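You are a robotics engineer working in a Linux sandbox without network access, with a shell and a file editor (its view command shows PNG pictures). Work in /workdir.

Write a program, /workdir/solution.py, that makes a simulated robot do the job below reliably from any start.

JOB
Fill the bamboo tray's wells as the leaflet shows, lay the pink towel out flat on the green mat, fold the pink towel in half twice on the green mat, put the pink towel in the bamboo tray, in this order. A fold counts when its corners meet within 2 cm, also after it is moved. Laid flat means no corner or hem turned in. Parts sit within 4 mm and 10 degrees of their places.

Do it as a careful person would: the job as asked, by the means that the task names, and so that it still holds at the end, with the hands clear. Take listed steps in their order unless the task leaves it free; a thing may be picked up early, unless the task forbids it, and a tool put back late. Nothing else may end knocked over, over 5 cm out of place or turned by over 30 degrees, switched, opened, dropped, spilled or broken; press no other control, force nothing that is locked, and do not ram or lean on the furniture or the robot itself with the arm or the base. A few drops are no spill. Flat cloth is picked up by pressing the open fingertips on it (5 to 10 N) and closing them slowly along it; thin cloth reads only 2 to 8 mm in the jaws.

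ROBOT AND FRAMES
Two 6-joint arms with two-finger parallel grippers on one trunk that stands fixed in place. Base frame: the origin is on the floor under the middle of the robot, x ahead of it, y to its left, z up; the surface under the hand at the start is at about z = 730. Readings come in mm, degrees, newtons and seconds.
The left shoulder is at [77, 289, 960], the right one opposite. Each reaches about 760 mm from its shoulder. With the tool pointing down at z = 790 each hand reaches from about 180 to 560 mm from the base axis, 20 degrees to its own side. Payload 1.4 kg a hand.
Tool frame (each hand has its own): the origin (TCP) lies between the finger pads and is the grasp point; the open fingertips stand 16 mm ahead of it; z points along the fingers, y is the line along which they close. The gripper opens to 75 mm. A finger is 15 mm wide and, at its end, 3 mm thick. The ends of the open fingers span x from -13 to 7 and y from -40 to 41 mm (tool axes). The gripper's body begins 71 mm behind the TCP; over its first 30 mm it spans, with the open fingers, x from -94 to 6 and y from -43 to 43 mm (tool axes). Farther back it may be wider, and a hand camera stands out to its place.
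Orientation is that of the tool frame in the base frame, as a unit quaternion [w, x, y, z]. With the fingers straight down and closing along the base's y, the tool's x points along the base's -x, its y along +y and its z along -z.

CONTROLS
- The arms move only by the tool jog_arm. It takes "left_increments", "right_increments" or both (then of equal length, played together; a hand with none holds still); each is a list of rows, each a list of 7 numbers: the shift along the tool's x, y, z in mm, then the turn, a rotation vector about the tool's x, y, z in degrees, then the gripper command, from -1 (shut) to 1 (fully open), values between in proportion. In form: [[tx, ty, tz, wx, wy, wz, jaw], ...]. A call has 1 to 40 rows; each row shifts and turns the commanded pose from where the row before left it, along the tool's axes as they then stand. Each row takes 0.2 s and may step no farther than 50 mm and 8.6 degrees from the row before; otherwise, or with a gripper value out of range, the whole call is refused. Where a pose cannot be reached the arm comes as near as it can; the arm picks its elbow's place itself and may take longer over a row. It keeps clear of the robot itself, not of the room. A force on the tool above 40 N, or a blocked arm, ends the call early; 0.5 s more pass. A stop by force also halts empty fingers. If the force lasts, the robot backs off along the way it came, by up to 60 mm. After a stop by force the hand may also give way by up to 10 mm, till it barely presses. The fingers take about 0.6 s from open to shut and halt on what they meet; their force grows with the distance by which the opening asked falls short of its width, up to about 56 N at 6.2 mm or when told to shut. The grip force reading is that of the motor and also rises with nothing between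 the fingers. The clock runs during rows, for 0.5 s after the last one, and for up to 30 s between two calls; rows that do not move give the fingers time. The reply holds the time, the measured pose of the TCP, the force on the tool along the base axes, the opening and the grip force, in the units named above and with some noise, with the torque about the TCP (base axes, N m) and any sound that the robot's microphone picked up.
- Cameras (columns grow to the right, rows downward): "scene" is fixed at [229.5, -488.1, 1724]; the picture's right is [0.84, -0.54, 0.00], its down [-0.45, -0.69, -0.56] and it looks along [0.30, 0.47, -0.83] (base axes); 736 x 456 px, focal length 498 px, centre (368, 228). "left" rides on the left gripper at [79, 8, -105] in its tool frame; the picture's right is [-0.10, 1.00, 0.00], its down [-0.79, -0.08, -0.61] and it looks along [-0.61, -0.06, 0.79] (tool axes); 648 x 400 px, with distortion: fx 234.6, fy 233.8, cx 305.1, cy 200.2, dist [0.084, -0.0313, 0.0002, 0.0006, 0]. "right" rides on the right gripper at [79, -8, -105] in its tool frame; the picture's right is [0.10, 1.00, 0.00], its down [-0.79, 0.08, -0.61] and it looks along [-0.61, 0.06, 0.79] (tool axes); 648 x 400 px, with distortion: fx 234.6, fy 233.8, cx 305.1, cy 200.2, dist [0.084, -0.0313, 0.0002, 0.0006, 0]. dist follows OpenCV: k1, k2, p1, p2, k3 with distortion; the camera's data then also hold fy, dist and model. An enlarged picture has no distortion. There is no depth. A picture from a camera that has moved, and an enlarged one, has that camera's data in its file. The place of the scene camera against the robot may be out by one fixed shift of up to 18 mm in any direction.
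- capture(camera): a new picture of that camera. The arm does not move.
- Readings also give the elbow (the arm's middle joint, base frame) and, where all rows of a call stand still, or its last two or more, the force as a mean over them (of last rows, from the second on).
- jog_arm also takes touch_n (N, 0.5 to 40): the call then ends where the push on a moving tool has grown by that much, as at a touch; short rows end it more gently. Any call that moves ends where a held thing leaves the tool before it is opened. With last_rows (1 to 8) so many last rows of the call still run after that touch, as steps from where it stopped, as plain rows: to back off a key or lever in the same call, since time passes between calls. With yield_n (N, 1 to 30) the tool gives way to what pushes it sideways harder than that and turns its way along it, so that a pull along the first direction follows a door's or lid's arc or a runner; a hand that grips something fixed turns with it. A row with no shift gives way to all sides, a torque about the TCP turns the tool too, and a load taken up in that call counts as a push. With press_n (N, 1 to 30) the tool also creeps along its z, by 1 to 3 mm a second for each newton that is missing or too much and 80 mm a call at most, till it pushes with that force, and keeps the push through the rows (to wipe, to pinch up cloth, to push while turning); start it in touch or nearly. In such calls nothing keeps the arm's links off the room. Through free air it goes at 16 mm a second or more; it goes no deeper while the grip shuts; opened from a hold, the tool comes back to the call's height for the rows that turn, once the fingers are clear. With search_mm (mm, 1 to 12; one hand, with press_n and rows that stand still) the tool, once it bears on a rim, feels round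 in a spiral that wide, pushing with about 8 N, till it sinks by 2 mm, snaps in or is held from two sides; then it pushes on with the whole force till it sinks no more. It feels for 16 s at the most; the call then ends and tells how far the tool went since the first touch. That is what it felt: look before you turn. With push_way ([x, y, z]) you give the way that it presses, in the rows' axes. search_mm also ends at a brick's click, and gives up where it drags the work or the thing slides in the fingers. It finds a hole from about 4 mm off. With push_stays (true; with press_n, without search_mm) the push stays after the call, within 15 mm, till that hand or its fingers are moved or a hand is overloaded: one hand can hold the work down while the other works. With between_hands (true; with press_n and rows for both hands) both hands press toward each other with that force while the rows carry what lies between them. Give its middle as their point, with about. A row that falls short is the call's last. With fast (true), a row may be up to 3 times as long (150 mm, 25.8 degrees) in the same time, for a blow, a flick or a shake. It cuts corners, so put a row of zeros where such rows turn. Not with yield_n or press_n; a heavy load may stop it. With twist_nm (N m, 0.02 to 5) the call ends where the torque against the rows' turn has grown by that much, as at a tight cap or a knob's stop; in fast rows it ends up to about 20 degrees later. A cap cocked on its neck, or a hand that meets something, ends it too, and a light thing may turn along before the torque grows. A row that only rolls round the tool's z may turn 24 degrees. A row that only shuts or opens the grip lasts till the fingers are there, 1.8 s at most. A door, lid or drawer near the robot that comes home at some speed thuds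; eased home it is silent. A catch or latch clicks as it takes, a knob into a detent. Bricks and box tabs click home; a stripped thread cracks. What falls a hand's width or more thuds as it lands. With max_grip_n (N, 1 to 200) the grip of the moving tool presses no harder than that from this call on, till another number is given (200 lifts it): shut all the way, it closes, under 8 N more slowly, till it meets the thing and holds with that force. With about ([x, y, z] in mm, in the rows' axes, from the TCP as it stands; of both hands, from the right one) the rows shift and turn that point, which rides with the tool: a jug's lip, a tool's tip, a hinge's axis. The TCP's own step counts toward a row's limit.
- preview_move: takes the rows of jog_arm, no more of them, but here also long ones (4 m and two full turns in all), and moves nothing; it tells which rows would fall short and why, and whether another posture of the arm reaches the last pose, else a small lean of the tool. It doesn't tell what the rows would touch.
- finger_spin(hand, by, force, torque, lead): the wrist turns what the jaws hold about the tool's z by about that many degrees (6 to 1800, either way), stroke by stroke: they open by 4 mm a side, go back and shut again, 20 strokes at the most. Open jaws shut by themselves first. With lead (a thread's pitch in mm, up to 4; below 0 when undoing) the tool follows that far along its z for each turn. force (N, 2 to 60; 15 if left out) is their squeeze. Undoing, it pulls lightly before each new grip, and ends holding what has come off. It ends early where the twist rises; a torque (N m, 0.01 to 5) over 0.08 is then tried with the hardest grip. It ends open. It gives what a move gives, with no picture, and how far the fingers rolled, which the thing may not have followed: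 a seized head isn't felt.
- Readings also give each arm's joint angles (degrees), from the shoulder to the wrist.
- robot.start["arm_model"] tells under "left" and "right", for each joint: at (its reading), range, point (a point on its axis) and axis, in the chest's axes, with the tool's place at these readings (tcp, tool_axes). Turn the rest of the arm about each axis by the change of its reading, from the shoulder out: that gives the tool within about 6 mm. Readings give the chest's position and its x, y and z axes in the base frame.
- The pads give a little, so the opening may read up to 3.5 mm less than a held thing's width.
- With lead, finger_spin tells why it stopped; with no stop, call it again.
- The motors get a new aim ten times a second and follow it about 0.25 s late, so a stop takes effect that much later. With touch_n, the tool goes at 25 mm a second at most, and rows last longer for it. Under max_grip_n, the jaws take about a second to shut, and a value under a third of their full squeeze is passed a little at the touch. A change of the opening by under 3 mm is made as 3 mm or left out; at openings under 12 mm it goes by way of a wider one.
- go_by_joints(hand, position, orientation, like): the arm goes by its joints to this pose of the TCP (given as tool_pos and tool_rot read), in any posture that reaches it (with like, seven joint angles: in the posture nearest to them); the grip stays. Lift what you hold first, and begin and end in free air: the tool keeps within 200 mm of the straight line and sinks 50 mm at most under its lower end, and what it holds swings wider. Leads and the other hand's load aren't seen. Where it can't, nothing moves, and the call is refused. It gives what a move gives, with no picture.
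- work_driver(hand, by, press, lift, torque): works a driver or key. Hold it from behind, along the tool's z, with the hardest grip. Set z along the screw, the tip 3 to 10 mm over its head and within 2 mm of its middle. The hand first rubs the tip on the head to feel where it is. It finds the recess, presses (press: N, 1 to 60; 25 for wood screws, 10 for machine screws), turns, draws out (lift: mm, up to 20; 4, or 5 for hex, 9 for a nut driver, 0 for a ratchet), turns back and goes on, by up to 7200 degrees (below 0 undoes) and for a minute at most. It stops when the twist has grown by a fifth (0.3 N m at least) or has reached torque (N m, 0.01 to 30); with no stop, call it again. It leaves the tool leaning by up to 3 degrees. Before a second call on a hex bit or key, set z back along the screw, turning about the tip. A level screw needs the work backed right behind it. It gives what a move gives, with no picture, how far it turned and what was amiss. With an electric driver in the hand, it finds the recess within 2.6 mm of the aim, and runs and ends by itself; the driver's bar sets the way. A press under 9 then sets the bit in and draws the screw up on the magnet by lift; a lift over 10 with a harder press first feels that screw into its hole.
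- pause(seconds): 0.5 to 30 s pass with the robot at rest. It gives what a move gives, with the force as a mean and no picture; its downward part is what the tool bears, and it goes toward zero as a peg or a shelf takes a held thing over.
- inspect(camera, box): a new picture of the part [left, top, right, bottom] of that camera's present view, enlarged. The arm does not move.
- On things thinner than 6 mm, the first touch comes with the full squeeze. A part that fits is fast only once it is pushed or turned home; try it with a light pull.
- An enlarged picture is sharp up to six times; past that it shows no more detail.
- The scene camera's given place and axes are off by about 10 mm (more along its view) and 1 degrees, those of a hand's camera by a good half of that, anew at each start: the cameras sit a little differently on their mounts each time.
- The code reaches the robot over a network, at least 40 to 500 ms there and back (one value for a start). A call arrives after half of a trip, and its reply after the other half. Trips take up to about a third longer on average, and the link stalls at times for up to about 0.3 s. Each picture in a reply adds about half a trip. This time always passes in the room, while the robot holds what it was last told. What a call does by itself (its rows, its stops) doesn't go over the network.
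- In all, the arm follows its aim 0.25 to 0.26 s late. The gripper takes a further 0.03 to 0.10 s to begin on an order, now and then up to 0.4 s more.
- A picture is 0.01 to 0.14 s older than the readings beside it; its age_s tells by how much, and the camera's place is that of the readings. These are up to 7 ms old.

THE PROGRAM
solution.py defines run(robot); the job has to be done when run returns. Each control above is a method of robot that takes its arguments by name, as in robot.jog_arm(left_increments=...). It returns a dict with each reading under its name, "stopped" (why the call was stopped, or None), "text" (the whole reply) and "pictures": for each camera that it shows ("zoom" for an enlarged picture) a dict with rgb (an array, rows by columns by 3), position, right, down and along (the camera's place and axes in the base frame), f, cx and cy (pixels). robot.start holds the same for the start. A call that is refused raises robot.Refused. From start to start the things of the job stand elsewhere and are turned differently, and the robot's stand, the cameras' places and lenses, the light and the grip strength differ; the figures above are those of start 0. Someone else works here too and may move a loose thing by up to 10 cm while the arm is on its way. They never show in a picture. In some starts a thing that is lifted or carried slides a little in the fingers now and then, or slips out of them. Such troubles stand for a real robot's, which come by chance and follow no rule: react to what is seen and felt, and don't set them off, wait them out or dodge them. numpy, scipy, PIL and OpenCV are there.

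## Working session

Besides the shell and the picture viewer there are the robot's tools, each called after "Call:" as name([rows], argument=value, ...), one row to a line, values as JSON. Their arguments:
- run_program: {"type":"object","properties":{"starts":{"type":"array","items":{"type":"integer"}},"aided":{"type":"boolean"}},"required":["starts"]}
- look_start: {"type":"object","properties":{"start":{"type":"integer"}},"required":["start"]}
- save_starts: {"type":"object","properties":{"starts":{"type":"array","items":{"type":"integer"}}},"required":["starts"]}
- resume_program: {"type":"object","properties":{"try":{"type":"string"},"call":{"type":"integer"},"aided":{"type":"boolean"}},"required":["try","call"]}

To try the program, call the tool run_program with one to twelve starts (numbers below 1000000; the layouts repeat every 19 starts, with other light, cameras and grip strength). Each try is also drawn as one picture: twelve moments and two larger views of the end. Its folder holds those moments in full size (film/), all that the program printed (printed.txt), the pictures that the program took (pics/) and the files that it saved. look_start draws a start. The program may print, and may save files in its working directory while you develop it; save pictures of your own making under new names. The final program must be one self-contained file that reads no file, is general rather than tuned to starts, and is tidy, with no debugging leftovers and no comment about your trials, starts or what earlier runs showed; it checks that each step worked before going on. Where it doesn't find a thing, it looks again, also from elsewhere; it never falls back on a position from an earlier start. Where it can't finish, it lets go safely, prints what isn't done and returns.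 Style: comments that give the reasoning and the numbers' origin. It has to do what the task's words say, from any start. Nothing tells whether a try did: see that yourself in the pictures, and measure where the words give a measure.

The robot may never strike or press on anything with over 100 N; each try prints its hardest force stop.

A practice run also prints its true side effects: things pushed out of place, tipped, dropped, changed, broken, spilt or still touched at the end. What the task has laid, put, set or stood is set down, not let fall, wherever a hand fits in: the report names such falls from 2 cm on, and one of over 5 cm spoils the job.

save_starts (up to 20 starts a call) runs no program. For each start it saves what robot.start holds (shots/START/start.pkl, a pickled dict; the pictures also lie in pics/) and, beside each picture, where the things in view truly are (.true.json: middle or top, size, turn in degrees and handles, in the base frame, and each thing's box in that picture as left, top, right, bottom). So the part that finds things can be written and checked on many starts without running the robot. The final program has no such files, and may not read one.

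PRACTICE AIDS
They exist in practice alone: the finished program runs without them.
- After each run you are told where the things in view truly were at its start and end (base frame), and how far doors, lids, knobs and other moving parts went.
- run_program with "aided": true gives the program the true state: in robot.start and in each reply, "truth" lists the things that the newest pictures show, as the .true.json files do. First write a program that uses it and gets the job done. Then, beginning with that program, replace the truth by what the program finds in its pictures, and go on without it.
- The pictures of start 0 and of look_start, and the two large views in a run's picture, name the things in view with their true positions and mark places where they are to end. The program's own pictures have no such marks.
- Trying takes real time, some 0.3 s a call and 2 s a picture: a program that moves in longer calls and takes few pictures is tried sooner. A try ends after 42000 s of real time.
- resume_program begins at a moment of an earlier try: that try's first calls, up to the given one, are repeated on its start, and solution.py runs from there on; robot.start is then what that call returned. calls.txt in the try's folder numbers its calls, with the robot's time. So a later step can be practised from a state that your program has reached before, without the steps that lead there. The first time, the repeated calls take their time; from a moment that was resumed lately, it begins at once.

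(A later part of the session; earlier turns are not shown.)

```bash
cd /workdir && cat p0_doc.py p1_base.py p9_run.py && sed -n 1,460p p3_move.py
```

```text
"""Fills the bamboo tray's wells, lays the pink towel out, folds it twice and puts it in the tray.

The arms' readings are some degrees off, so the program first calibrates both arms and their
cameras on the outlines of the mat and the tray, and refines that with every later picture. Each
step is aimed from close by and looked at afterwards; one that did not work is tried again.
Lengths are in mm, angles in degrees, forces in newtons.
"""
import collections
import itertools
import math

import cv2
import numpy as np
from scipy import ndimage, signal, stats
from scipy.sparse import csgraph

# ---------------------------------------------------------------------------------------------
# Geometry. Millimetres, degrees and newtons; base frame unless a name says otherwise.
# ---------------------------------------------------------------------------------------------

HANDS = ("left", "right")
X, Y, Z = np.eye(3)
MAT_Z = 730.0  # the table's height, from the job's text
TIP_AHEAD = 16.0  # the fingertips stand this far ahead of the TCP, from the job's text


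class Trouble(Exception):
    """A step that cannot be finished; the text says why."""


def vec(*numbers):
    return np.array(numbers, float)


def length(v):
    return np.linalg.norm(v, axis=-1)


def unit(v):
    return v / (length(v)[..., None] + 1e-9)


def at_height(point, z):
    return vec(point[0], point[1], z)


def bearing(v):
    return math.degrees(math.atan2(v[1], v[0]))


def toward(angle):
    return vec(math.cos(math.radians(angle)), math.sin(math.radians(angle)), 0)


def wrap(angle, period=360.0):
    return (angle + period / 2) % period - period / 2


def ramp(x, zero, one):
    """0 at `zero`, 1 at `one`, linear between and flat outside."""
    return np.clip((x - zero) / (one - zero), 0, 1)


def turn(rotation_vector):
    return cv2.Rodrigues(np.radians(np.asarray(rotation_vector, float)))[0]


def turn_vector(rotation):
    """Inverse of turn(), for turns of less than half a circle."""
    axis = (rotation - rotation.T)[[2, 0, 1], [1, 2, 0]] / 2
    return unit(axis) * math.degrees(math.atan2(length(axis), (np.trace(rotation) - 1) / 2))


def from_quaternion(q):
    angle = 2 * math.atan2(length(vec(*q[1:])), q[0])
    return turn(unit(vec(*q[1:])) * math.degrees(angle))


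def attitude(heading, pitch=0.0, roll=0.0):
    """Tool axes with the fingers down and the hand's camera looking toward `heading`; then the
    fingertips are swung forward by `pitch` and toward the tool's +y by `roll`."""
    return turn(Z * heading) @ turn(Y * -pitch) @ turn(X * roll) @ np.diag([-1.0, 1.0, -1.0])


def leaning(rotation, way, angle):
    """`rotation` with the fingertips swung by `angle` toward the level direction `way`."""
    return turn(np.cross(unit(at_height(way, 0)), Z) * angle) @ rotation


def to_base(pose, points):
    """Points given in a flat frame (x, y, yaw) on the table, in the base frame."""
    return np.asarray(points, float) @ turn(Z * pose[2]).T + at_height(pose, 0)


def from_base(pose, points):
    return (np.asarray(points, float) - at_height(pose, 0)) @ turn(Z * pose[2])


# ---------------------------------------------------------------------------------------------
# The arms. The links are the distances between the joint points of robot.start["arm_model"].
# ---------------------------------------------------------------------------------------------

ARM_BASE = {"left": vec(60, 300, 960), "right": vec(60, -300, 960)}
BEAM_FRONT, BEAM_TOP = 135.0, 900.0  # the beam that carries the arms
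SHOULDER_OUT, UPPER_ARM, FOREARM, WRIST_LINK = 20.0, 264.0, vec(-60, 0, 245), 74.0
WRIST_TO_TCP = vec(44, 0, 166.2)
# The joints' ranges less a few degrees for the calibration offsets. The elbow is straight at 14
# degrees and is kept well short of that, where the arm would be weak along its length.
JOINT_LOW = vec(-135, -80, 26, -85, -80, -113)
JOINT_HIGH = vec(135, 110, 160, 85, 80, 113)


def forward(hand, q):
    """The TCP's place and axes at these joint angles."""
    axes = turn(Z * q[0])
    place = ARM_BASE[hand] + axes[:, 0] * SHOULDER_OUT
    for angle, link in zip(q[1:4], (Z * UPPER_ARM, FOREARM, Z * WRIST_LINK)):
        axes = axes @ turn(Y * angle)
        place = place + axes @ link
    axes = axes @ turn(X * q[4]) @ turn(Z * q[5])
    return place + axes @ WRIST_TO_TCP, axes


def inverse(hand, place, axes):
    """Joint angles for a pose, elbow up; a pose too far away gives a straight elbow."""
    wrist = place - axes @ WRIST_TO_TCP - ARM_BASE[hand]
    yaw = bearing(wrist)
    m = turn(Z * -yaw) @ axes
    pitch = math.atan2(m[0, 2], m[2, 2]) % (2 * math.pi)
    out = math.hypot(wrist[0], wrist[1]) - SHOULDER_OUT - WRIST_LINK * math.sin(pitch)
    up = wrist[2] - WRIST_LINK * math.cos(pitch)
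    forearm = math.hypot(FOREARM[0], FOREARM[2])
    bend = math.acos(max(-1, min(1, (out**2 + up**2 - UPPER_ARM**2 - forearm**2)
                                 / (2 * UPPER_ARM * forearm))))
    shoulder = math.atan2(out, up) - math.atan2(forearm * math.sin(bend),
                                                UPPER_ARM + forearm * math.cos(bend))
    elbow = bend - math.atan2(FOREARM[0], FOREARM[2])
    side, roll = math.asin(max(-1, min(1, -m[1, 2]))), math.atan2(m[1, 0], m[1, 1])
    return vec(yaw, *np.degrees([shoulder, elbow, pitch - shoulder - elbow, side, roll]))


def joint_room(q):
    """Degrees to the nearest joint limit; below zero the pose is out of reach."""
    return float(np.minimum(q - JOINT_LOW, JOINT_HIGH - q).min())


def behind_beam(points, eye):
    """Whether the beam hides the points from a camera at `eye`."""
    part = np.clip((BEAM_TOP + 5 - points[..., 2]) / (eye[2] - points[..., 2]), 0, 1)
    return points[..., 0] + part * (eye[0] - points[..., 0]) < BEAM_FRONT + 12


# ---------------------------------------------------------------------------------------------
# The job
# ---------------------------------------------------------------------------------------------

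def run(robot):
    rig = Rig(robot)
    rig = make_rig(robot)  # DEV
    left_to_do = "the wells are not all filled, and the towel is not folded and in the tray"
    try:
        pictures = survey(rig)
        heap = Cloth(pictures, rig.calibration.mat, MAT_Z + LAYER)
        fill_wells(rig)
        left_to_do = "the towel is not folded and in the tray"
        rig.standing = [(0, WELL_V, 100, 20)]
        apart = fold_towel(rig, heap.outline[::15] if heap.area
                           else circle(at_height(heap.mat, MAT_Z), 200, 12)[:, 0])
        print("The job is done." if apart <= 20 else
              f"Not done: the towel is in the tray, but its corners are {apart:.0f} mm apart.")
    except (Trouble, robot.Refused) as trouble:
        note(_tb.format_exc())  # DEV
        print(f"Not done: {left_to_do} ({trouble}).")
    try:
        release(rig)
        rig.travel({hand: rest_pose(hand) for hand in HANDS}, {hand: FULL_OPENING for hand in HANDS})
    except (Trouble, robot.Refused) as trouble:
        print(f"The hands could not be brought to rest ({trouble}).")


# ---------------------------------------------------------------------------------------------
# Moving. All poses here are true ones; the calibration turns them into the robot's own.
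# ---------------------------------------------------------------------------------------------

# How far friction leaves each joint behind its command, measured on moves through free air.
LAG = vec(0.08, 0.28, 0.2, 0.42, 0.35, 0.42)
ROW_SECONDS, ROWS_A_CALL = 0.2, 40
FULL_OPENING = 75.0
PARTS_TOP = 816.0  # no part stands higher, in the tray or in its well
# The hand's bulk in tool axes, from the job's text: fingertips, the corners of the gripper's
# body with its rails, the camera, and the wrist's motors.
HAND_POINTS = np.array(
    [(x, y, 16) for x in (-13, 7) for y in (-12, 12)]
    + [(x, y, z) for x in (-94, 6) for y in (-55, 55) for z in (-71, -101)]
    + [(x, y, z) for x in (62, 102) for y in (-28, 28) for z in (-85, -128)]
    + [(-44 + x, y, -180) for x, y in ((-70, 0), (70, 0), (0, -70), (0, 70))], float)


def eased(count):
    """`count` fractions up to 1 that speed up over the first two rows and slow down over the last
    three, so that the soft joints do not overshoot and what hangs in the hand does not swing."""
    k = np.arange(count)
    speed = np.minimum(1, np.minimum((k + 1) / 2.5, (count - k) / 3.5))
    return np.cumsum(speed) / speed.sum()


class Rig:
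    """The robot, with what is known about it and the table."""

    def __init__(self, robot):
        self.robot = robot
        self.calibration = Calibration(robot.start)
        self.leaflet = None
        self.standing = [(0, 0, *TRAY_HALF)]  # where parts stand in the tray: u, v and half sizes
        self.missed = collections.defaultdict(list)  # for each part, where it was sought in vain
        self.joints, self.width, self.jaw, self.aim = {}, {}, {}, {}
        self._read(robot.start)
        for hand in HANDS:
            self.aim[hand] = self.joints[hand]
            self.jaw[hand] = min(self.width[hand] + 0.5, FULL_OPENING)

    def _read(self, reply):
        self.reply = reply
        for hand in HANDS:
            if hand + "_tool_pos" in reply:
                self.joints[hand] = inverse(hand, vec(*reply[hand + "_tool_pos"]),
                                            from_quaternion(reply[hand + "_tool_rot"]))
                self.width[hand] = reply[hand + "_width"]

    def pose(self, hand):
        return forward(hand, self.joints[hand] + self.calibration.offsets(hand))

    def joints_for(self, hand, place, axes):
        return inverse(hand, place, axes) - self.calibration.offsets(hand)

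    def room(self, hand, place, axes):
        """How freely the hand can take this pose: the least of its joints' room (degrees) and of
        half its distance (mm) from the things around. Below zero it can't."""
        q = self.joints_for(hand, place, axes)
        if joint_room(q) < 0:
            return joint_room(q)
        points = place + HAND_POINTS @ axes.T
        # The robot keeps its hands off the beam by its own readings, and 11 mm farther than here.
        read_place, read_axes = forward(hand, q)
        both = np.vstack([points, read_place + HAND_POINTS @ read_axes.T - 11 * X])
        gaps = [np.maximum(both[:, 0] - BEAM_FRONT - 15, both[:, 2] - BEAM_TOP - 10).min(),
                points[4:12, 2].min() - MAT_Z - 8, points[12:, 2].min() - MAT_Z - 25]
        # It does not keep the camera off the shoulder and the upper arm, 55 mm in radius.
        upper_arm = UPPER_ARM * (turn(Z * q[0]) @ turn(Y * q[1]))[:, 2]
        from_shoulder = points - ARM_BASE[hand]
        part = np.clip(from_shoulder @ upper_arm / UPPER_ARM**2, 0, 1)
        gaps.append(length(from_shoulder - part[:, None] * upper_arm).min() - 80)
        if self.leaflet is not None:
            # It leans back by about 25 degrees and is 265 mm high; 15 mm are kept from it.
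            u, v, z = from_base(self.leaflet, points).T
            gaps.append(np.max([0.4 * (z - MAT_Z) - u, abs(v) - LEAFLET_HALF,
                                z - MAT_Z - 265], 0).min() - 15)
        u, v, z = from_base(self.calibration.tray, points[4:]).T
        for at_u, at_v, half_u, half_v, top in [(0, 0, *TRAY_HALF, RACK_Z)] + [
                (*box, PARTS_TOP) for box in self.standing]:
            gaps.append(np.max([abs(u - at_u) - half_u, abs(v - at_v) - half_v, z - top], 0).min() - 6)
        return min(joint_room(q), min(gaps) / 2)

    def _rows(self, hand, joint_rows, openings):
        """jog_arm rows that lead the joints through these angles. Each joint is commanded ahead
        by its lag, to the side that it moves to. Also gives how far each joint last went one way."""
        before = self.joints[hand]
        lead, run = self.aim[hand] - before, np.zeros(6)
        place, axes = forward(hand, before + lead)
        rows = []
        for q, opening in zip(joint_rows, openings):
            step = q - before
            run = np.where(step * run < 0, 0, run) + step
            lead = lead + (LAG * np.sign(step) - lead) * (1 - np.exp(-abs(step) / 0.2))
            new_place, new_axes = forward(hand, q + lead)
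            rows.append([*((new_place - place) @ axes), *turn_vector(axes.T @ new_axes),
                         2 * opening / FULL_OPENING - 1])
            before, place, axes = q, new_place, new_axes
        self.aim[hand], self.jaw[hand] = before + lead, openings[-1]
        return [[round(float(number), 4) for number in row] for row in rows], run

    def play(self, joint_rows, openings=None, rest=0, **options):
        """Runs rows of joint angles for one hand or both, then `rest` still rows. `openings`
        gives a hand's opening in mm, as one number or one for each row. True if nothing stopped it."""
        rows, runs = {}, {}
        for hand, qs in joint_rows.items():
            opening = np.broadcast_to((openings or {}).get(hand, self.jaw[hand]), len(qs))
            rows[hand], runs[hand] = self._rows(hand, [*qs] + [qs[-1]] * rest,
                                                [*opening] + [opening[-1]] * rest)
        for first in range(0, len(qs) + rest, ROWS_A_CALL):
            self._read(self.robot.jog_arm(**{hand + "_increments": some[first:first + ROWS_A_CALL]
                                             for hand, some in rows.items()}, **options))
            if self.reply["stopped"]:
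                break
        # The command itself is not reported. After a stop or a press it is where the hand is;
        # otherwise a joint that has been moving shows by how much the reckoning has drifted.
        for hand, run in runs.items():
            lead, due = self.aim[hand] - self.joints[hand], LAG * np.sign(run)
            lead = np.where(abs(run) > 1, due + np.clip((lead - due) / 2, -LAG, LAG),
                            np.clip(lead, -1.5 * LAG, 1.5 * LAG))
            self.aim[hand] = self.joints[hand] + lead * (not self.reply["stopped"]
                                                         and "press_n" not in options)
        return not self.reply["stopped"]

    def move(self, paths, speed=150.0, openings=None, rest=0, **options):
        """Leads one hand or both in straight lines through lists of poses, equally many for each.
        `speed` is in mm a second; turning by a degree takes as long as going 5 mm."""
        keys = {hand: [self.pose(hand), *poses] for hand, poses in paths.items()}
        legs = np.max([[max(length(b[0] - a[0]), 5 * length(turn_vector(a[1].T @ b[1])), 1e-3)
                        for a, b in zip(poses, poses[1:])] for poses in keys.values()], 0)
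        steady = legs.sum() / (speed * ROW_SECONDS)
        count = math.ceil(steady + min(2.2, 2 * steady))
        phases = np.interp(eased(count) * legs.sum(), np.r_[0, np.cumsum(legs)],
                           range(len(legs) + 1))
        joint_rows = {hand: [] for hand in keys}
        for hand, poses in keys.items():
            for phase in phases:
                leg = min(int(phase), len(legs) - 1)
                (a, a_axes), (b, b_axes), part = poses[leg], poses[leg + 1], phase - leg
                q = self.joints_for(hand, a + part * (b - a),
                                    a_axes @ turn(part * turn_vector(a_axes.T @ b_axes)))
                if joint_room(q) < min(-3, joint_room(self.joints[hand]) - 1):
                    note("out of reach", hand, a + part * (b - a), q)  # DEV
                    raise Trouble(f"the way is out of the {hand} arm's reach")
                joint_rows[hand].append(q)
        return self.play(joint_rows, openings, rest, **options)

    def _arc(self, hand, goal, count, bulge):
        """Joint angles from here to the goal's, which always stays within reach. The way is lifted
        where it would dip below the lower of its ends, and bulges (outward, upward) in its middle."""
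        start, rows = self.joints[hand], []
        floor = min(forward(hand, start)[0][2], forward(hand, goal)[0][2], 900)
        for part in eased(count):
            q = start + part * (goal - start)
            place, axes = forward(hand, q)
            place = at_height(place, max(place[2], floor))
            rows.append(inverse(hand, place + math.sin(math.pi * part)
                                * (bulge[0] * toward(q[0]) + bulge[1] * Z), axes))
        return rows

    def travel(self, goals, openings=None, rest=1):
        """Takes empty hands to poses, each by the first way that has room, or else the roomiest."""
        ways = {}
        for hand, pose in goals.items():
            goal, options = self.joints_for(hand, *pose), []
            enough = min(0, self.room(hand, *self.pose(hand)), self.room(hand, *pose)) - 1
            for bulge in ((0, 0), (0, 60), (60, 40), (-60, 60), (120, 60), (60, 140), (-60, 140)):
                options.append((min(self.room(hand, *forward(hand, q + self.calibration.offsets(hand)))
                                    for q in self._arc(hand, goal, 20, bulge)), bulge))
                if options[-1][0] >= enough:
                    break
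            if len(options) > 1: note("bulge", hand, options)  # DEV
            ways[hand] = goal, max(options)[1]
        for count in range(3, 120):
            joint_rows, longest = {}, 0
            for hand, (goal, bulge) in ways.items():
                joint_rows[hand] = self._arc(hand, goal, count, bulge)
                poses = [forward(hand, q) for q in [self.joints[hand], *joint_rows[hand]]]
                longest = max([longest] + [max(length(b[0] - a[0]) / 44,
                                               length(turn_vector(a[1].T @ b[1])) / 6.8)
                                           for a, b in zip(poses, poses[1:])])
            if longest <= 1:  # rows stay short of jog_arm's limits, with the lead added
                break
        if not self.play(joint_rows, openings, rest):
            raise Trouble("an arm was stopped on its way: " + self.reply["stopped"])

    def settle(self, goals, within=1.0, tries=4):
        """Corrects until the readings put the fingertips within so many mm of their goals."""
        for _ in range(tries):
            off = {hand: [pose] for hand, pose in goals.items()
                   if length(self.pose(hand)[0] - pose[0]) > within}
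            if not off:
                return
            self.move(off, speed=60)

    def shift(self, offsets, speed=100.0, **options):
        """Moves hands by offsets, without turning them."""
        return self.move({hand: [(self.pose(hand)[0] + offset, self.pose(hand)[1])]
                          for hand, offset in offsets.items()}, speed, **options)

    def grip(self, openings, **options):
        """Only opens or shuts: each hand goes through its openings (mm), one a row."""
        openings = {hand: np.atleast_1d(some) for hand, some in openings.items()}
        return self.play({hand: [self.joints[hand]] * len(some) for hand, some in openings.items()},
                         openings, **options)

    def snap(self, hand, box=None):
        """A picture from a hand's camera; with `box`, that part of it enlarged."""
        if box is None:
            data = self.robot.capture(camera=hand)["pictures"][hand]
        else:
            data = self.robot.inspect(camera=hand, box=[int(b) for b in box])["pictures"]["zoom"]
        return self.calibration.take(data, hand)

    def look(self, hand):
        """A whole picture with the hand itself blacked out, placed by the edges it shows."""
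        picture = self.snap(hand)
        picture.rgb[picture.hand_mask(self.width[hand])] = 0
        self.calibration.loosen_tray()
        picture.fitted = self.calibration.observe(picture)
        keep("look", picture)  # DEV
        return picture

    def close_up(self, picture, points, margin):
        """An enlarged picture of the points, from where the whole `picture` was just taken."""
        pixels = picture.project(np.asarray(points))
        low = np.clip(pixels.min(0) - margin, 0, picture.size - 40)
        high = np.clip(pixels.max(0) + margin, low + 40, picture.size)
        close = self.snap(picture.hand, [*low, *high])
        keep("close", close)  # DEV
        return close


# ---------------------------------------------------------------------------------------------
# The first look round
# ---------------------------------------------------------------------------------------------

SIDE = {"left": 1, "right": -1}
TIPS_BOX = (195, 110, 415, 246)  # holds both open fingertips wherever the camera sits on its mount
# Views for the left hand, mirrored for the right: place, heading, pitch and roll. They are high
# above the table, on its near half, and differ in every joint so that the offsets show.
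SURVEY_VIEWS = (((260, 210, 1000), 0, 8, 0), ((330, 330, 990), -50, 10, 12),
                ((300, 170, 960), 35, 5, -12), ((370, 260, 930), -10, 12, 0))
SPARE_VIEWS = (((300, 480, 1000), -20, 12, 0), ((380, 180, 1020), 60, 15, 0))


def mirrored(hand, place, heading, pitch, roll):
    s = SIDE[hand]
    return vec(*place) * (1, s, 1), attitude(s * heading, pitch, s * roll)


def rest_pose(hand):
    """Above the near edge of the table on the hand's own side, out of the other's way."""
    return mirrored(hand, (250, 400, 980), 10, 5, 0)


def fit_best(calibration, part, spread, guesses, pictures, outline):
    """Fits the pictures from each guess of the mat's or the tray's pose. Gives, best first, how
    many points of that outline fitted and the calibration that goes with it."""
    before, fits = (calibration.state, calibration.cov), []
    for guess in guesses:
        calibration.state, calibration.cov = before[0].copy(), before[1].copy()
        calibration.forget(part, spread, guess)
        fitted = calibration.observe(*pictures)
        fits.append((fitted[outline], calibration.state, calibration.cov))
    calibration.state, calibration.cov = before
    note("fits", guesses, [int(fit[0]) for fit in fits])  # DEV
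    return sorted(fits, key=lambda fit: -fit[0])


def adopt(calibration, fit, pictures):
    calibration.state, calibration.cov = fit[1:]
    for picture in pictures:
        calibration.observe(picture)


def fit_mat(rig, pictures):
    """Finds the mat and fits it to the pictures. Uncalibrated views disagree by centimetres, so
    besides the best placement the best one square to the robot is tried, for either hand's views."""
    guesses = [find_mat(pictures, range(-20, 21, 2)), find_mat(pictures, [0])]
    guesses += [find_mat([p for p in pictures if p.hand == hand], [0]) for hand in HANDS]
    guesses = [guess for k, guess in enumerate(guesses)
               if all(length((guess - other) * (1, 1, 6)) > 30 for other in guesses[:k])]
    best = fit_best(rig.calibration, Calibration.MAT, (25, 25, 3), guesses, pictures, 0)[0]
    found = best[0] > 35 * len(pictures)  # a true fit has 60 points a picture or more
    if found:
        adopt(rig.calibration, best, pictures)
    return found


def fit_tray(rig, pictures):
    """Finds the tray anew and fits it to the pictures. The end with the wells is the one at which
    clearly more of their rims fit."""
    pose = find_tray(pictures)
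    if pose is None:
        return False
    best, other = fit_best(rig.calibration, Calibration.TRAY, (15, 15, 4),
                           [pose, pose - 180 * Z], pictures, 2)
    found = best[0] > 30 + 1.5 * other[0]
    if found:
        adopt(rig.calibration, best, pictures)
    return found


def refit_tray(rig, pictures):
    """Fits a tray that has been shifted. Its wells may be filled by now, so the end that has them
    is taken to point about as it did."""
    pose = find_tray(pictures)
    if pose is not None:
        pose[2] = rig.calibration.tray[2] + wrap(pose[2] - rig.calibration.tray[2], 180)
        best, = fit_best(rig.calibration, Calibration.TRAY, (15, 15, 4), [pose], pictures, 1)
        if best[0] > 30 * len(pictures):
            adopt(rig.calibration, best, pictures)


def survey(rig):
    """Calibrates both hands and finds the mat, the tray and the leaflet. Gives the pictures."""
    calibration = rig.calibration
    pictures, tip_views, uncalibrated = [], {hand: [] for hand in HANDS}, set(HANDS)
    for number, view in enumerate(SURVEY_VIEWS + SPARE_VIEWS, 1):
        rig.travel({hand: mirrored(hand, *view) for hand in HANDS},
                   {hand: FULL_OPENING for hand in HANDS}, rest=2)
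        for hand in HANDS:
            pictures.append(rig.snap(hand))
            if hand in uncalibrated:
                tip_views[hand].append(rig.snap(hand, TIPS_BOX))
        if number < len(SURVEY_VIEWS):
            continue
        for hand in sorted(uncalibrated):
            if any(calibration.fit_fingertips(tip_views[hand][-1], tips)
                   for tips in find_fingertips(tip_views[hand])):
                uncalibrated.remove(hand)
        for picture in pictures:
            calibration.pose(picture)
            if picture.hand not in uncalibrated:
                picture.rgb[picture.hand_mask(FULL_OPENING)] = 0
        if not uncalibrated and fit_mat(rig, pictures) and fit_tray(rig, pictures):
            rig.leaflet = find_leaflet(pictures)
            for picture in pictures: keep("survey", picture)  # DEV
            return pictures
    raise Trouble("the fingertips, the mat or the tray could not be made out")


def other(hand):
    return HANDS[hand == "left"]


def near_other(hand, point):
    """Whether a hand over this point would come too near the other one at its rest."""
    return length((point - rest_pose(other(hand))[0])[:2]) < 230


def look_over(rig, points, earlier=(), backs=(30, 110, 190, 270), heights=(380, 310)):
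    """Takes an empty hand to where its camera sees the most of the points, as steeply as it can
    and from another side than the earlier pictures did, and gives the picture. The camera may stand
    at these distances back from the points' middle and at these heights over the mat."""
    middle, options = points.mean(0), []
    for hand in HANDS:
        radial = bearing(middle - ARM_BASE[hand])
        mount, mount_axes = rig.calibration.camera_in_tool(hand)
        for swing, back, height in itertools.product((0, -35, 35, -70, 70), backs, heights):
            eye = at_height(middle, MAT_Z + height) - back * toward(radial + swing)
            # The picture is clear of the fingers from the tool's axis to 38 degrees ahead of it.
            axes = attitude(radial + swing, math.degrees(math.atan2(back, height)) - 19)
            pose = eye - axes @ mount, axes
            if rig.room(hand, *pose) < 3 or near_other(hand, pose[0]):
                continue
            local = (points - eye) @ axes @ mount_axes
            across, down = local[:, 0] / local[:, 2], local[:, 1] / local[:, 2]
            seen = ((abs(across) < 1.1) & (down > -0.76) & ~behind_beam(points, eye)
                    & (down < np.where(abs(across) < 0.15, 0.3, -0.15)))
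            fresh = min([length(eye - picture.place) for picture in earlier] + [220]) / 220
            options.append((seen.mean() + 0.6 * fresh - back / 1000 - abs(swing) / 700
                            - length(pose[0] - rig.pose(hand)[0]) / 4000, hand, pose))
    if not options:
        raise Trouble("no camera can be brought over the place to be looked at")
    _, hand, pose = max(options, key=lambda option: option[0])
    rig.travel({hand: pose, other(hand): rest_pose(other(hand))}, {hand: FULL_OPENING}, rest=2)
    return rig.look(hand)


def look_from(rig, eye, target):
    """Takes an empty hand's camera to `eye`, turned so that the target shows ahead of the fingers,
    and gives the picture. None if neither hand can."""
    options = []
    for hand in HANDS:
        mount, mount_axes = rig.calibration.camera_in_tool(hand)
        for swing, pitch, roll in itertools.product(range(-105, 106, 15), range(-30, 51, 10),
                                                    range(-40, 41, 20)):
            axes = attitude(bearing(target - ARM_BASE[hand]) + swing, pitch, roll)
            pose = eye - axes @ mount, axes
            across, down, along = (target - eye) @ axes @ mount_axes
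            if (abs(across) < 0.9 * along and -0.62 * along < down < -0.3 * along
                    and not near_other(hand, pose[0]) and rig.room(hand, *pose) > 1):
                options.append((30 * abs(across / along) - 60 * down / along + (abs(pitch) + abs(roll)) / 4
                                + abs(swing) / 10 + length(pose[0] - rig.pose(hand)[0]) / 40, hand, pose))
    if not options:
        return None
    _, hand, pose = min(options, key=lambda option: option[0])
    rig.travel({hand: pose, other(hand): rest_pose(other(hand))}, {hand: FULL_OPENING}, rest=2)
    return rig.look(hand)
```

```bash
cd /workdir && sed -n 1,400p p6_cloth.py
```

```text
# ---------------------------------------------------------------------------------------------
# Handling cloth. Places here are those of the point between the fingertips.
# ---------------------------------------------------------------------------------------------

TIP = vec(-3, 0, TIP_AHEAD)  # the middle of the fingers' ends, in tool axes
LEANS = sorted(np.arange(-40, 76, 2.5), key=abs)
HOVER = 100.0  # over the mat, and so over the parts in their wells


def tip_pose(point, axes):
    return point - axes @ TIP, axes


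def tip_of(rig, hand):
    place, axes = rig.pose(hand)
    return place + axes @ TIP


def within_reach(rig, hand, point, axes):
    """The pose with the fingertips at the point, leaned away from the shoulder or toward it, and
    if need be turned, no more than the arm needs. As a last resort it stops short of the point."""
    easy = ARM_BASE[hand] + 380 * unit(at_height(point - ARM_BASE[hand], 0))  # mid-way in its reach
    for short in (0, 12, 25, 50):
        tight, place = [], point + short * unit(at_height(easy - point, 0))
        for swing, angle in itertools.product((0, -15, 15, -30, 30), LEANS):
            pose = tip_pose(place, leaning(turn(Z * swing) @ axes, point - ARM_BASE[hand], angle))
            room = rig.room(hand, *pose)
            if room > 1:
                return pose
            if room > -3:  # the joints' limits and the margins allow for that much
                tight.append((room - (abs(angle) + abs(swing)) / 25, pose))
        if tight:
            return max(tight, key=lambda option: option[0])[1]
        note("unreachable", hand, point, short)  # DEV
    raise Trouble(f"the towel's way is out of the {hand} arm's reach")


def carry(rig, paths, speed, **options):
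    """Leads fingertips through (point, axes) waypoints. Cloth does not mind how the hand leans,
    so the axes give way wherever the arm could not follow otherwise."""
    keys = {hand: [(tip_of(rig, hand), rig.pose(hand)[1]), *path] for hand, path in paths.items()}
    legs = np.max([[length(b[0] - a[0]) for a, b in zip(path, path[1:])]
                   for path in keys.values()], 0)
    poses = {hand: [within_reach(rig, hand, a + part * (b - a),
                                 a_axes @ turn(part * turn_vector(a_axes.T @ b_axes)))
                    for (a, a_axes), (b, b_axes), leg in zip(path, path[1:], legs)
                    for part in np.linspace(0, 1, 2 + int(leg / 50))[1:]]
             for hand, path in keys.items()}
    return rig.move(poses, speed, **options)


def holds_cloth(rig, *hands):
    """Empty jaws read 0 mm; a single hem in them reads 2 mm."""
    return all(1 < rig.width[hand] < 20 for hand in hands)


def bring(rig, paths, speed, **options):
    """carry() for hands that hold the towel. True if they arrived and still hold it."""
    return carry(rig, paths, speed, **options) and holds_cloth(rig, *paths)


def raise_cloth(rig, hands, height):
    """Lifts what has just been pinched. Pressing leaves the command a degree or two off the hand,
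    which would throw a long call off by a centimetre; this short one brings the two together."""
    return bring(rig, {hand: [(at_height(tip_of(rig, hand), MAT_Z + height), rig.pose(hand)[1])]
                       for hand in hands}, 70)


def let_go(rig, hands, opening=44):
    """Opens slowly and draws the fingers out along their length, so that the pinched ridge can
    unroll behind them; then rises clear."""
    rig.grip({hand: np.linspace(0, opening, 4)[1:].clip(min(rig.width[hand], opening)) for hand in hands})
    back = {hand: tip_of(rig, hand) - 45 * rig.pose(hand)[1][:, 2] + 15 * Z for hand in hands}
    carry(rig, {hand: [(back[hand], rig.pose(hand)[1])] for hand in hands}, 60)
    carry(rig, {hand: [(back[hand] + 75 * Z, rig.pose(hand)[1])] for hand in hands}, 150)


def tray_gap(rig, points):
    """The least distance of the points from the tray, in plan."""
    return length(np.maximum(abs(from_base(rig.calibration.tray, points)[:, :2]) - TRAY_HALF, 0)).min()


def clear_of_rim(rig, point, axes, opening):
    """Whether fingers that close on the mat at this point stay 8 mm off the tray's rim and rack,
    be it outside or inside. Under the towel, the rim would be gripped along with it."""
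    pose = tip_pose(at_height(point, MAT_Z + 3), axes)
    fingers = np.vstack([finger_points(pose, width) for width in (0, opening)])
    fingers = fingers[fingers[:, 2] < RACK_Z + 4]
    u, v, _ = from_base(rig.calibration.tray, fingers).T
    return tray_gap(rig, fingers) > 8 or max(abs(u).max() - TRAY_HALF[0], -v.min() - TRAY_HALF[1],
                                             v.max() - RACK_FROM_V) < -16


Pinch = collections.namedtuple("Pinch", "cost hand point axes")


def plan_pinch(rig, hand, point, heading, leeway=0, pitch=0, lean=0 * Z):
    """The tool axes nearest to this heading and pitch with which the hand can pinch at the point;
    the cost is how many degrees off they are, and infinite if there are none. Both fingertips
    must bear, so the hand is only rolled by what `lean` (degrees along a way) asks for."""
    options = [(abs(swing) * 0.6 + abs(tilt - pitch), swing, tilt)
               for swing in range(-leeway, leeway + 1, 10) for tilt in range(-30, 41, 5)]
    for cost, swing, tilt in sorted(options):
        axes = leaning(attitude(heading + swing, tilt), lean, length(lean))
        if (all(rig.room(hand, *tip_pose(at_height(point, MAT_Z + up), axes)) > 1 for up in (3, HOVER))
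                and clear_of_rim(rig, point, axes, 54)):
            return Pinch(cost, hand, at_height(point, MAT_Z), axes)
    return Pinch(math.inf, hand, point, None)


def pinch(rig, cloth, plan, opening, force, radius, aim=lambda picture, point: (point, 0)):
    """Looks from close by whether the towel still lies as it did within `radius` of the planned
    point, presses the open fingertips on it and closes them slowly along it. `aim` may take a
    better point, and a turn of the hand, from that picture. True if the jaws then hold cloth."""
    _, hand, point, axes = plan
    rig.travel({hand: tip_pose(point + HOVER * Z, axes)}, {hand: FULL_OPENING}, rest=2)
    picture = rig.look(hand)
    shift = cloth.shift_seen(picture, point, radius)
    if shift is None:
        return False
    point, swing = aim(picture, point + shift)
    if rig.room(hand, *tip_pose(point + 5 * Z, turn(Z * swing) @ axes)) > -1:
        axes = turn(Z * swing) @ axes
    if not clear_of_rim(rig, point, axes, opening):
        note("RIM")  # DEV
        return False
    # A finger's end reaches 10 mm to either side of its middle, so pitch makes one edge lower.
    above = tip_pose(point + (18 + 10 * abs(axes[2, 0]) + opening / 2 * abs(axes[2, 1])) * Z, axes)
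    rig.move({hand: [above]}, 120, {hand: opening})
    rig.settle({hand: above}, within=1.5, tries=2)
    dev_pinch(rig, hand, "above", point)  # DEV
    for _ in range(4):  # friction can slow the creep, so it goes on till the hand sinks no more
        before = tip_of(rig, hand)[2]
        press_down(rig, hand, force, [opening] * 8)
        if tip_of(rig, hand)[2] > before - 1.5 or tip_of(rig, hand)[2] < MAT_Z + 2:
            break
    dev_pinch(rig, hand, "pressed", point)  # DEV
    # The ridge collapsing between the fingers can pass for a thing lost, which ends the call.
    openings = np.linspace(opening, 0, 9)[1:]
    while len(openings) and not press_down(rig, hand, force, openings):
        openings = openings[1:][openings[1:] < rig.width[hand] - 2]
    dev_pinch(rig, hand, "shut", point)  # DEV
    return holds_cloth(rig, hand)


def release(rig):
    """Ends a move that has not gone as planned: whatever is still held is lowered to the mat, and
    the hands let go and rise clear. The place for that is within reach, clear of the tray, and so
    far from the mat's near edge that the towel cannot slide off the table there."""
    def awkward(hand, spot):
        return (max(0, 70 - tray_gap(rig, [spot])) + max(0, length((spot - ARM_BASE[hand])[:2]) - 540)
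                + max(0, 270 - spot[0], 130 - MAT_HALF[0] - from_base(rig.calibration.mat, spot)[0]))

    def way_down(hand):
        here = tip_of(rig, hand)
        spots = [at_height(here + vec(x, y, 0), MAT_Z + 40)
                 for x in range(-250, 201, 25) for y in range(-100, 401, 25)]
        spot = min(spots, key=lambda spot: length(spot - here) + 10 * awkward(hand, spot))
        return [(point, attitude(bearing(-rig.pose(hand)[1][:, 0])))
                for point in (at_height(spot, here[2]), spot)]

    holding = [hand for hand in HANDS if holds_cloth(rig, hand)]
    if any(tip_of(rig, hand)[2] > MAT_Z + 45 for hand in holding):
        carry(rig, {hand: way_down(hand) for hand in holding}, 100)
    low = [hand for hand in HANDS if rig.width[hand] < 20 or tip_of(rig, hand)[2] < MAT_Z + 80]
    if low:
        let_go(rig, low)


# ---------------------------------------------------------------------------------------------
# Laying the towel out. The work frame has its origin under the middle of the flat towel's near
# hem, and the mat's axes.
# ---------------------------------------------------------------------------------------------

def footprint(work):
    return to_base(work, [(u, v, MAT_Z) for u in np.linspace(0, TOWEL_SHORT, 7)
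                          for v in np.linspace(-TOWEL_LONG / 2, TOWEL_LONG / 2, 7)])


def work_frame(rig):
    """The near hem lies 25 mm inside the mat, and no nearer than x = 258, where a hand's camera
    would meet the robot's beam. With the middle at y = 145 the left hand reaches the towel's right
    end to fold it and the right hand its middle to take it away; the tray may force it leftward."""
    mat = rig.calibration.mat
    u, v, _ = from_base(mat, (258, 145, 0))
    for v in np.arange(min(v, MAT_HALF[1] - 235), MAT_HALF[1] - 225, 5):
        work = to_base(mat, (max(u, 25 - MAT_HALF[0]), v, 0)) + mat[2] * Z
        if tray_gap(rig, footprint(work)) > 45:
            break
    return work


def plan_tip(rig, hand, tip, outward):
    """A heap's tip is pinched across its bisector, with the hand facing `outward` or the heap; in
    the latter case it is pitched forward, to keep the fingers' sloping backs off the heap."""
    return plan_pinch(rig, hand, tip.point + 22 * tip.inward,
                      bearing(tip.inward) + 180 * outward, 80, 0 if outward else 20)


def pinch_tip(rig, cloth, tip, plan, openings):
    """A tip that slips from between the fingers is tried again with a wider bite, farther in."""
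    return any(pinch(rig, cloth, plan._replace(point=plan.point + max(0, opening / 2 - 20) * tip.inward),
                     opening, 8, 60) for opening in openings)


def plan_hem_end(rig, hand, cloth, tip, way, outward, insets):
    """The end of a hem that runs that way from the tip is pinched with the jaws closing along the
    hem; squeezed on the bias, the weave would shear instead of rising. Gives the pinch and which of
    the `insets` from the corner it has: the first, unless the tray or the leaflet is in the way."""
    way = max([unit(way), *tip.sides], key=lambda side: side @ unit(way) + 0.06 * (side @ unit(way) < 0.9999))
    inside, options = np.cross(way, Z) * SIDE[hand] * (1 if outward else -1), []
    for inset in insets:
        near = cloth.outline[length(cloth.outline - tip.point) < inset + 43] - tip.point
        a = (near @ way).min() + inset
        b = min((near @ inside)[abs(near @ way - a) < 15], default=0)
        # Pitched forward, a fingertip bears on its rear edge, 10 mm behind its middle.
        plan = plan_pinch(rig, hand, tip.point + a * way + (b + (8 if outward else 18)) * inside,
                          bearing(inside) + 180 * outward, 30, 15)
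        options.append((plan._replace(cost=plan.cost + inset - insets[0]), inset))
    return min(options, key=lambda option: option[0].cost)


def tow_goal(rig, hand, start, work, side, inset=40):
    """Where a corner is towed to: along the near hem's place to the left (side 1) or the right,
    by 340 mm if the mat, the tray and the arm's reach allow."""
    goals = to_base(work, [(max(inset, 293 - work[0]), side * v, MAT_Z) for v in range(100, 340, 10)])
    for goal, farther in zip(goals, goals[1:]):
        if (length(goal - start) > 340 or tray_gap(rig, [farther]) < 70
                or abs(from_base(rig.calibration.mat, farther)[1]) > MAT_HALF[1] - 30
                or length((farther - ARM_BASE[hand])[:2]) > 500):
            break
    return goal


def tow(rig, hand, goal, work):
    """Draws a held corner low over the mat and leaves it at the goal. That pulls the heap out and
    straightens the hem from this corner to the next."""
    start, side = tip_of(rig, hand), np.sign(from_base(work, goal)[1])
    axes = attitude(work[2] - side * (90 if side == SIDE[hand] else 35), 15)
    # Bowing toward the robot, the way draws the heap's far end into reach.
    bend = vec(goal[0], (start[1] + goal[1]) / 2, MAT_Z + 70)
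    if bring(rig, {hand: [(bend, axes), (goal + 45 * Z - 25 * side * Y, axes), (goal + 12 * Z, axes)]},
             130, rest=1):
        let_go(rig, [hand], 36)


def hang_and_lay(rig, hand, over, drop, tail, goal, heading):
    """Lifts the towel by way of the point `over` till it hangs free, `drop` mm long, above `tail`,
    and lays it down from there to the goal. Its end grazes the mat at first, and so trails instead
    of curling under."""
    def way(*stages):
        return [(tail + part * (goal - tail) + z * Z, attitude(heading)) for part, z in stages]

    halfway = over, attitude((bearing(-rig.pose(hand)[1][:, 0]) + heading) / 2)
    if (raise_cloth(rig, [hand], 60)
            and bring(rig, {hand: [halfway, *way((0, drop + 40))]}, 150, rest=4)
            and dev_span(rig, "hung")  # DEV
            and bring(rig, {hand: way((0, drop + 5), (0.27, 0.85 * drop), (0.66, 0.41 * drop),
                                      (0.9, 50), (1, 16))}, 130, rest=1)):
        let_go(rig, [hand], 40)


def lay_anew(rig, hand, middle, work):
    """Lays the towel, which one hand has pinched somewhere and which hangs about 365 mm from
    there, down leftward. From the tray it is first lifted clear of the parts. The right hand
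    reaches to y = 270."""
    over = at_height(middle, MAT_Z + (200 if tray_gap(rig, [tip_of(rig, hand)]) else 450))
    tail, goal = to_base(work, [(90, -190, MAT_Z), (90, 175, MAT_Z)] if hand == "left"
                         else [(240, -185, MAT_Z), (50, min(125, 270 - work[1]), MAT_Z)])
    hang_and_lay(rig, hand, over, 365, tail, goal, bearing(goal - tail) - 90)


def spread(rig, work, outward, insets):
    """Lifts the towel by the held ends of a long hem and lays it down with the same face up,
    dragging it a little so that it comes to lie smooth. The hem that is held ends as the far one
    if the hands face `outward`."""
    def way(*stages):
        # The hem is taut at this span: besides the inset, each pair of jaws takes up 8 mm of it.
        return {hand: [(to_base(work, (min(TOWEL_SHORT + 25, limit) - u if outward else u,
                                       SIDE[hand] * (TOWEL_LONG / 2 - 8 - inset), MAT_Z + z)),
                        attitude(work[2], 15, SIDE[hand] * roll)) for u, z, roll in stages]
                for hand, inset in zip(HANDS, insets)}

    # The hanging hem is to touch down 50 mm beyond its place, but 20 mm short of the leaflet.
    limit = TOWEL_SHORT + 50
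    if rig.leaflet is not None:
        foot = from_base(work, to_base(rig.leaflet, np.linspace(-Y, Y, 29) * LEAFLET_HALF))
        limit = min([limit] + [u - 20 for u, v, _ in foot if abs(v) < TOWEL_LONG / 2 + 10])
    far = TOWEL_SHORT + 50 if outward else max(TOWEL_SHORT, limit)
    note("SPREAD", outward, limit, insets)  # DEV
    if (raise_cloth(rig, HANDS, 50)
            and bring(rig, way((170, TOWEL_SHORT + 35, 0), (far, TOWEL_SHORT + 20, 0)), 130, rest=2)
            and dev_span(rig, "hang")  # DEV
            and bring(rig, way((far - 5, 262, 0), (far - 70, 232, 0), (105, 115, 0), (45, 42, 12),
                               (15, 16, 18)), 130, rest=1)):
        return let_go(rig, HANDS, 40)
    # If one corner has slipped out up in the air, the other is brought to the middle, off the tray.
    for hand in HANDS:
        if holds_cloth(rig, hand) and not holds_cloth(rig, other(hand)) and tip_of(rig, hand)[2] > MAT_Z + 30:
            note("SLIPPED", other(hand))  # DEV
            rig.grip({other(hand): FULL_OPENING})
            rig.travel({other(hand): rest_pose(other(hand))})
            carry(rig, {hand: [(to_base(work, (130, 0, MAT_Z + 300)), attitude(work[2]))]}, 130)


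class Spreader:
    """Works toward a flat towel, a move at a time."""

    def __init__(self, rig):
        self.rig = rig
        self.missed = []  # where pinches have come up empty
        self.best = 0.0  # the most of the towel's area that has lain open since it last hung
        self.idle = 0  # how many moves in a row have not added to that
        self.outward = None  # the side from which it was last spread
        self.towed = False

    def move(self, cloth, work, doubled):
        """Both hands spread the towel if they can take the ends of a long hem. If they cannot, or
        if that leads nowhere, it is shaken out; a heap is towed, but only once, as more would just
        crumple it. `doubled` tells that the far side is known to be a crease."""
        share = cloth.area / (TOWEL_LONG * TOWEL_SHORT)
        self.idle = 0 if share > self.best + 0.05 else self.idle + 1
        self.best = max(self.best, share)
        if tray_gap(self.rig, [cloth.outline.mean(0)]) == 0:
            self._fetch(cloth, work)
        elif self.idle >= (5 if share > 0.8 else 2) or not self._spread(cloth, work, share > 0.8, doubled):
            self.best, self.outward = 0.0, None
            ways = (self._tow, self._shake) if share < 0.34 and not self.towed else (self._shake, self._tow)
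            if not any(way(cloth, work) for way in ways):
                self._fetch(cloth, work)

    def _doubt(self, *tips):
        return 25 * sum(length(tip.point - point) < 30 for tip in tips for point in self.missed)

    def _spread(self, cloth, work, nearly_flat, doubled):
        rig, hems, options = self.rig, long_hems(cloth), []
        for score, *tips in hems[:4]:
            way = tips[0].point - tips[1].point
            if (score > max(-75, hems[0][0] - 70 - 60 * doubled) and length(way) > 320
                    and abs(bearing(way) - 90) < 70):
                outward = np.cross(way, cloth.outline.mean(0) - tips[1].point)[2] > 0
                # An edge that has just been held in vain had a doubled corner in the jaws, unless it
                # is a crease. Some way from such a corner the layers have parted.
                again = outward == self.outward and not nearly_flat
                plans, insets = zip(*[plan_hem_end(rig, hand, cloth, tip, -SIDE[hand] * way, outward,
                                                   (27, 50, 75, 100)[3 * (again and tip.square < 0.5):])
                                      for hand, tip in zip(HANDS, tips)])
                note("PAIR", score, *[tip.point for tip in tips], outward, [p.cost for p in plans], insets)  # DEV
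                cost = sum(plan.cost for plan in plans)
                # Laid outward, the towel comes to lie flat twice as often. But where a side has
                # brought no gain, it may be a crease and not a hem.
                if cost < 140:
                    cost = (cost / 2 - score + self._doubt(*tips) + (150 if doubled else -20) * outward
                            + 100 * (self.idle % 2 and outward == self.outward))
                    options.append((cost, tips, plans, outward, insets))
        if not options:
            return False
        _, tips, plans, outward, insets = min(options, key=lambda option: option[0])
        rig.travel({"right": rest_pose("right")})
        for tip, plan in zip(tips, plans):
            # The narrowest bite that holds is the likeliest to hold one layer only.
            if not any(pinch(rig, cloth, plan, opening, 8, 70) for opening in (34, 44, 54)):
                self.missed.append(tip.point)
                return True
        self.outward, self.missed = outward, []
        spread(rig, work, outward, insets)
        return True

    def _shake(self, cloth, work):
        """Hung by any point, the towel falls open, and laid down it trails a true corner. Hung by
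        that, it often shows a long hem. A corner is sharp and sticks far out. False if the left hand
        can reach none."""
        rig, middle = self.rig, cloth.outline.mean(0)
        options = [(tip.blunt + self._doubt(tip) - 0.3 * length(tip.point - middle) - 0.1 * tip.point[1]
                    + plan.cost / 2, tip, plan, outward)
                   for tip in cloth.tips() for outward in (False, True)
                   for plan in [plan_tip(rig, "left", tip, outward)]]
        cost, tip, plan, outward = min(options, key=lambda option: option[0], default=[math.inf] * 4)
        if cost == math.inf:
            return False
        # From the mat's left end it is laid to the right, by its diagonal's length if that leaves
        # the corner well clear of the tray.
        left = min(330, MAT_HALF[1] - 30 - from_base(rig.calibration.mat, at_height(work, 0))[1])
        goals = to_base(work, [(45, left - v, MAT_Z) for v in range(470, 300, -10)])
        goal = next((goal for goal in goals if tray_gap(rig, [goal]) > 90), goals[-1])
        tail = to_base(work, (130 + min(100, 2 * length(goal - goals[0])), left, MAT_Z))
        note("SHAKE", plan.point, outward, goal, tail)  # DEV
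        rig.travel({"right": rest_pose("right")})
        if pinch_tip(rig, cloth, tip, plan, (32, 40, 56)):
            self.missed = []
            hang_and_lay(rig, "left", (plan.point + tail) / 2 + 290 * Z, 480, tail, goal, work[2])
        else:
            self.missed.append(tip.point)
        return True

    def _tow(self, cloth, work):
        """A heap is pulled out by a sharp tip on the robot's side, which need not cross the rest.
        The tip should go a long way, and straight away from the heap. False if none is in reach."""
```

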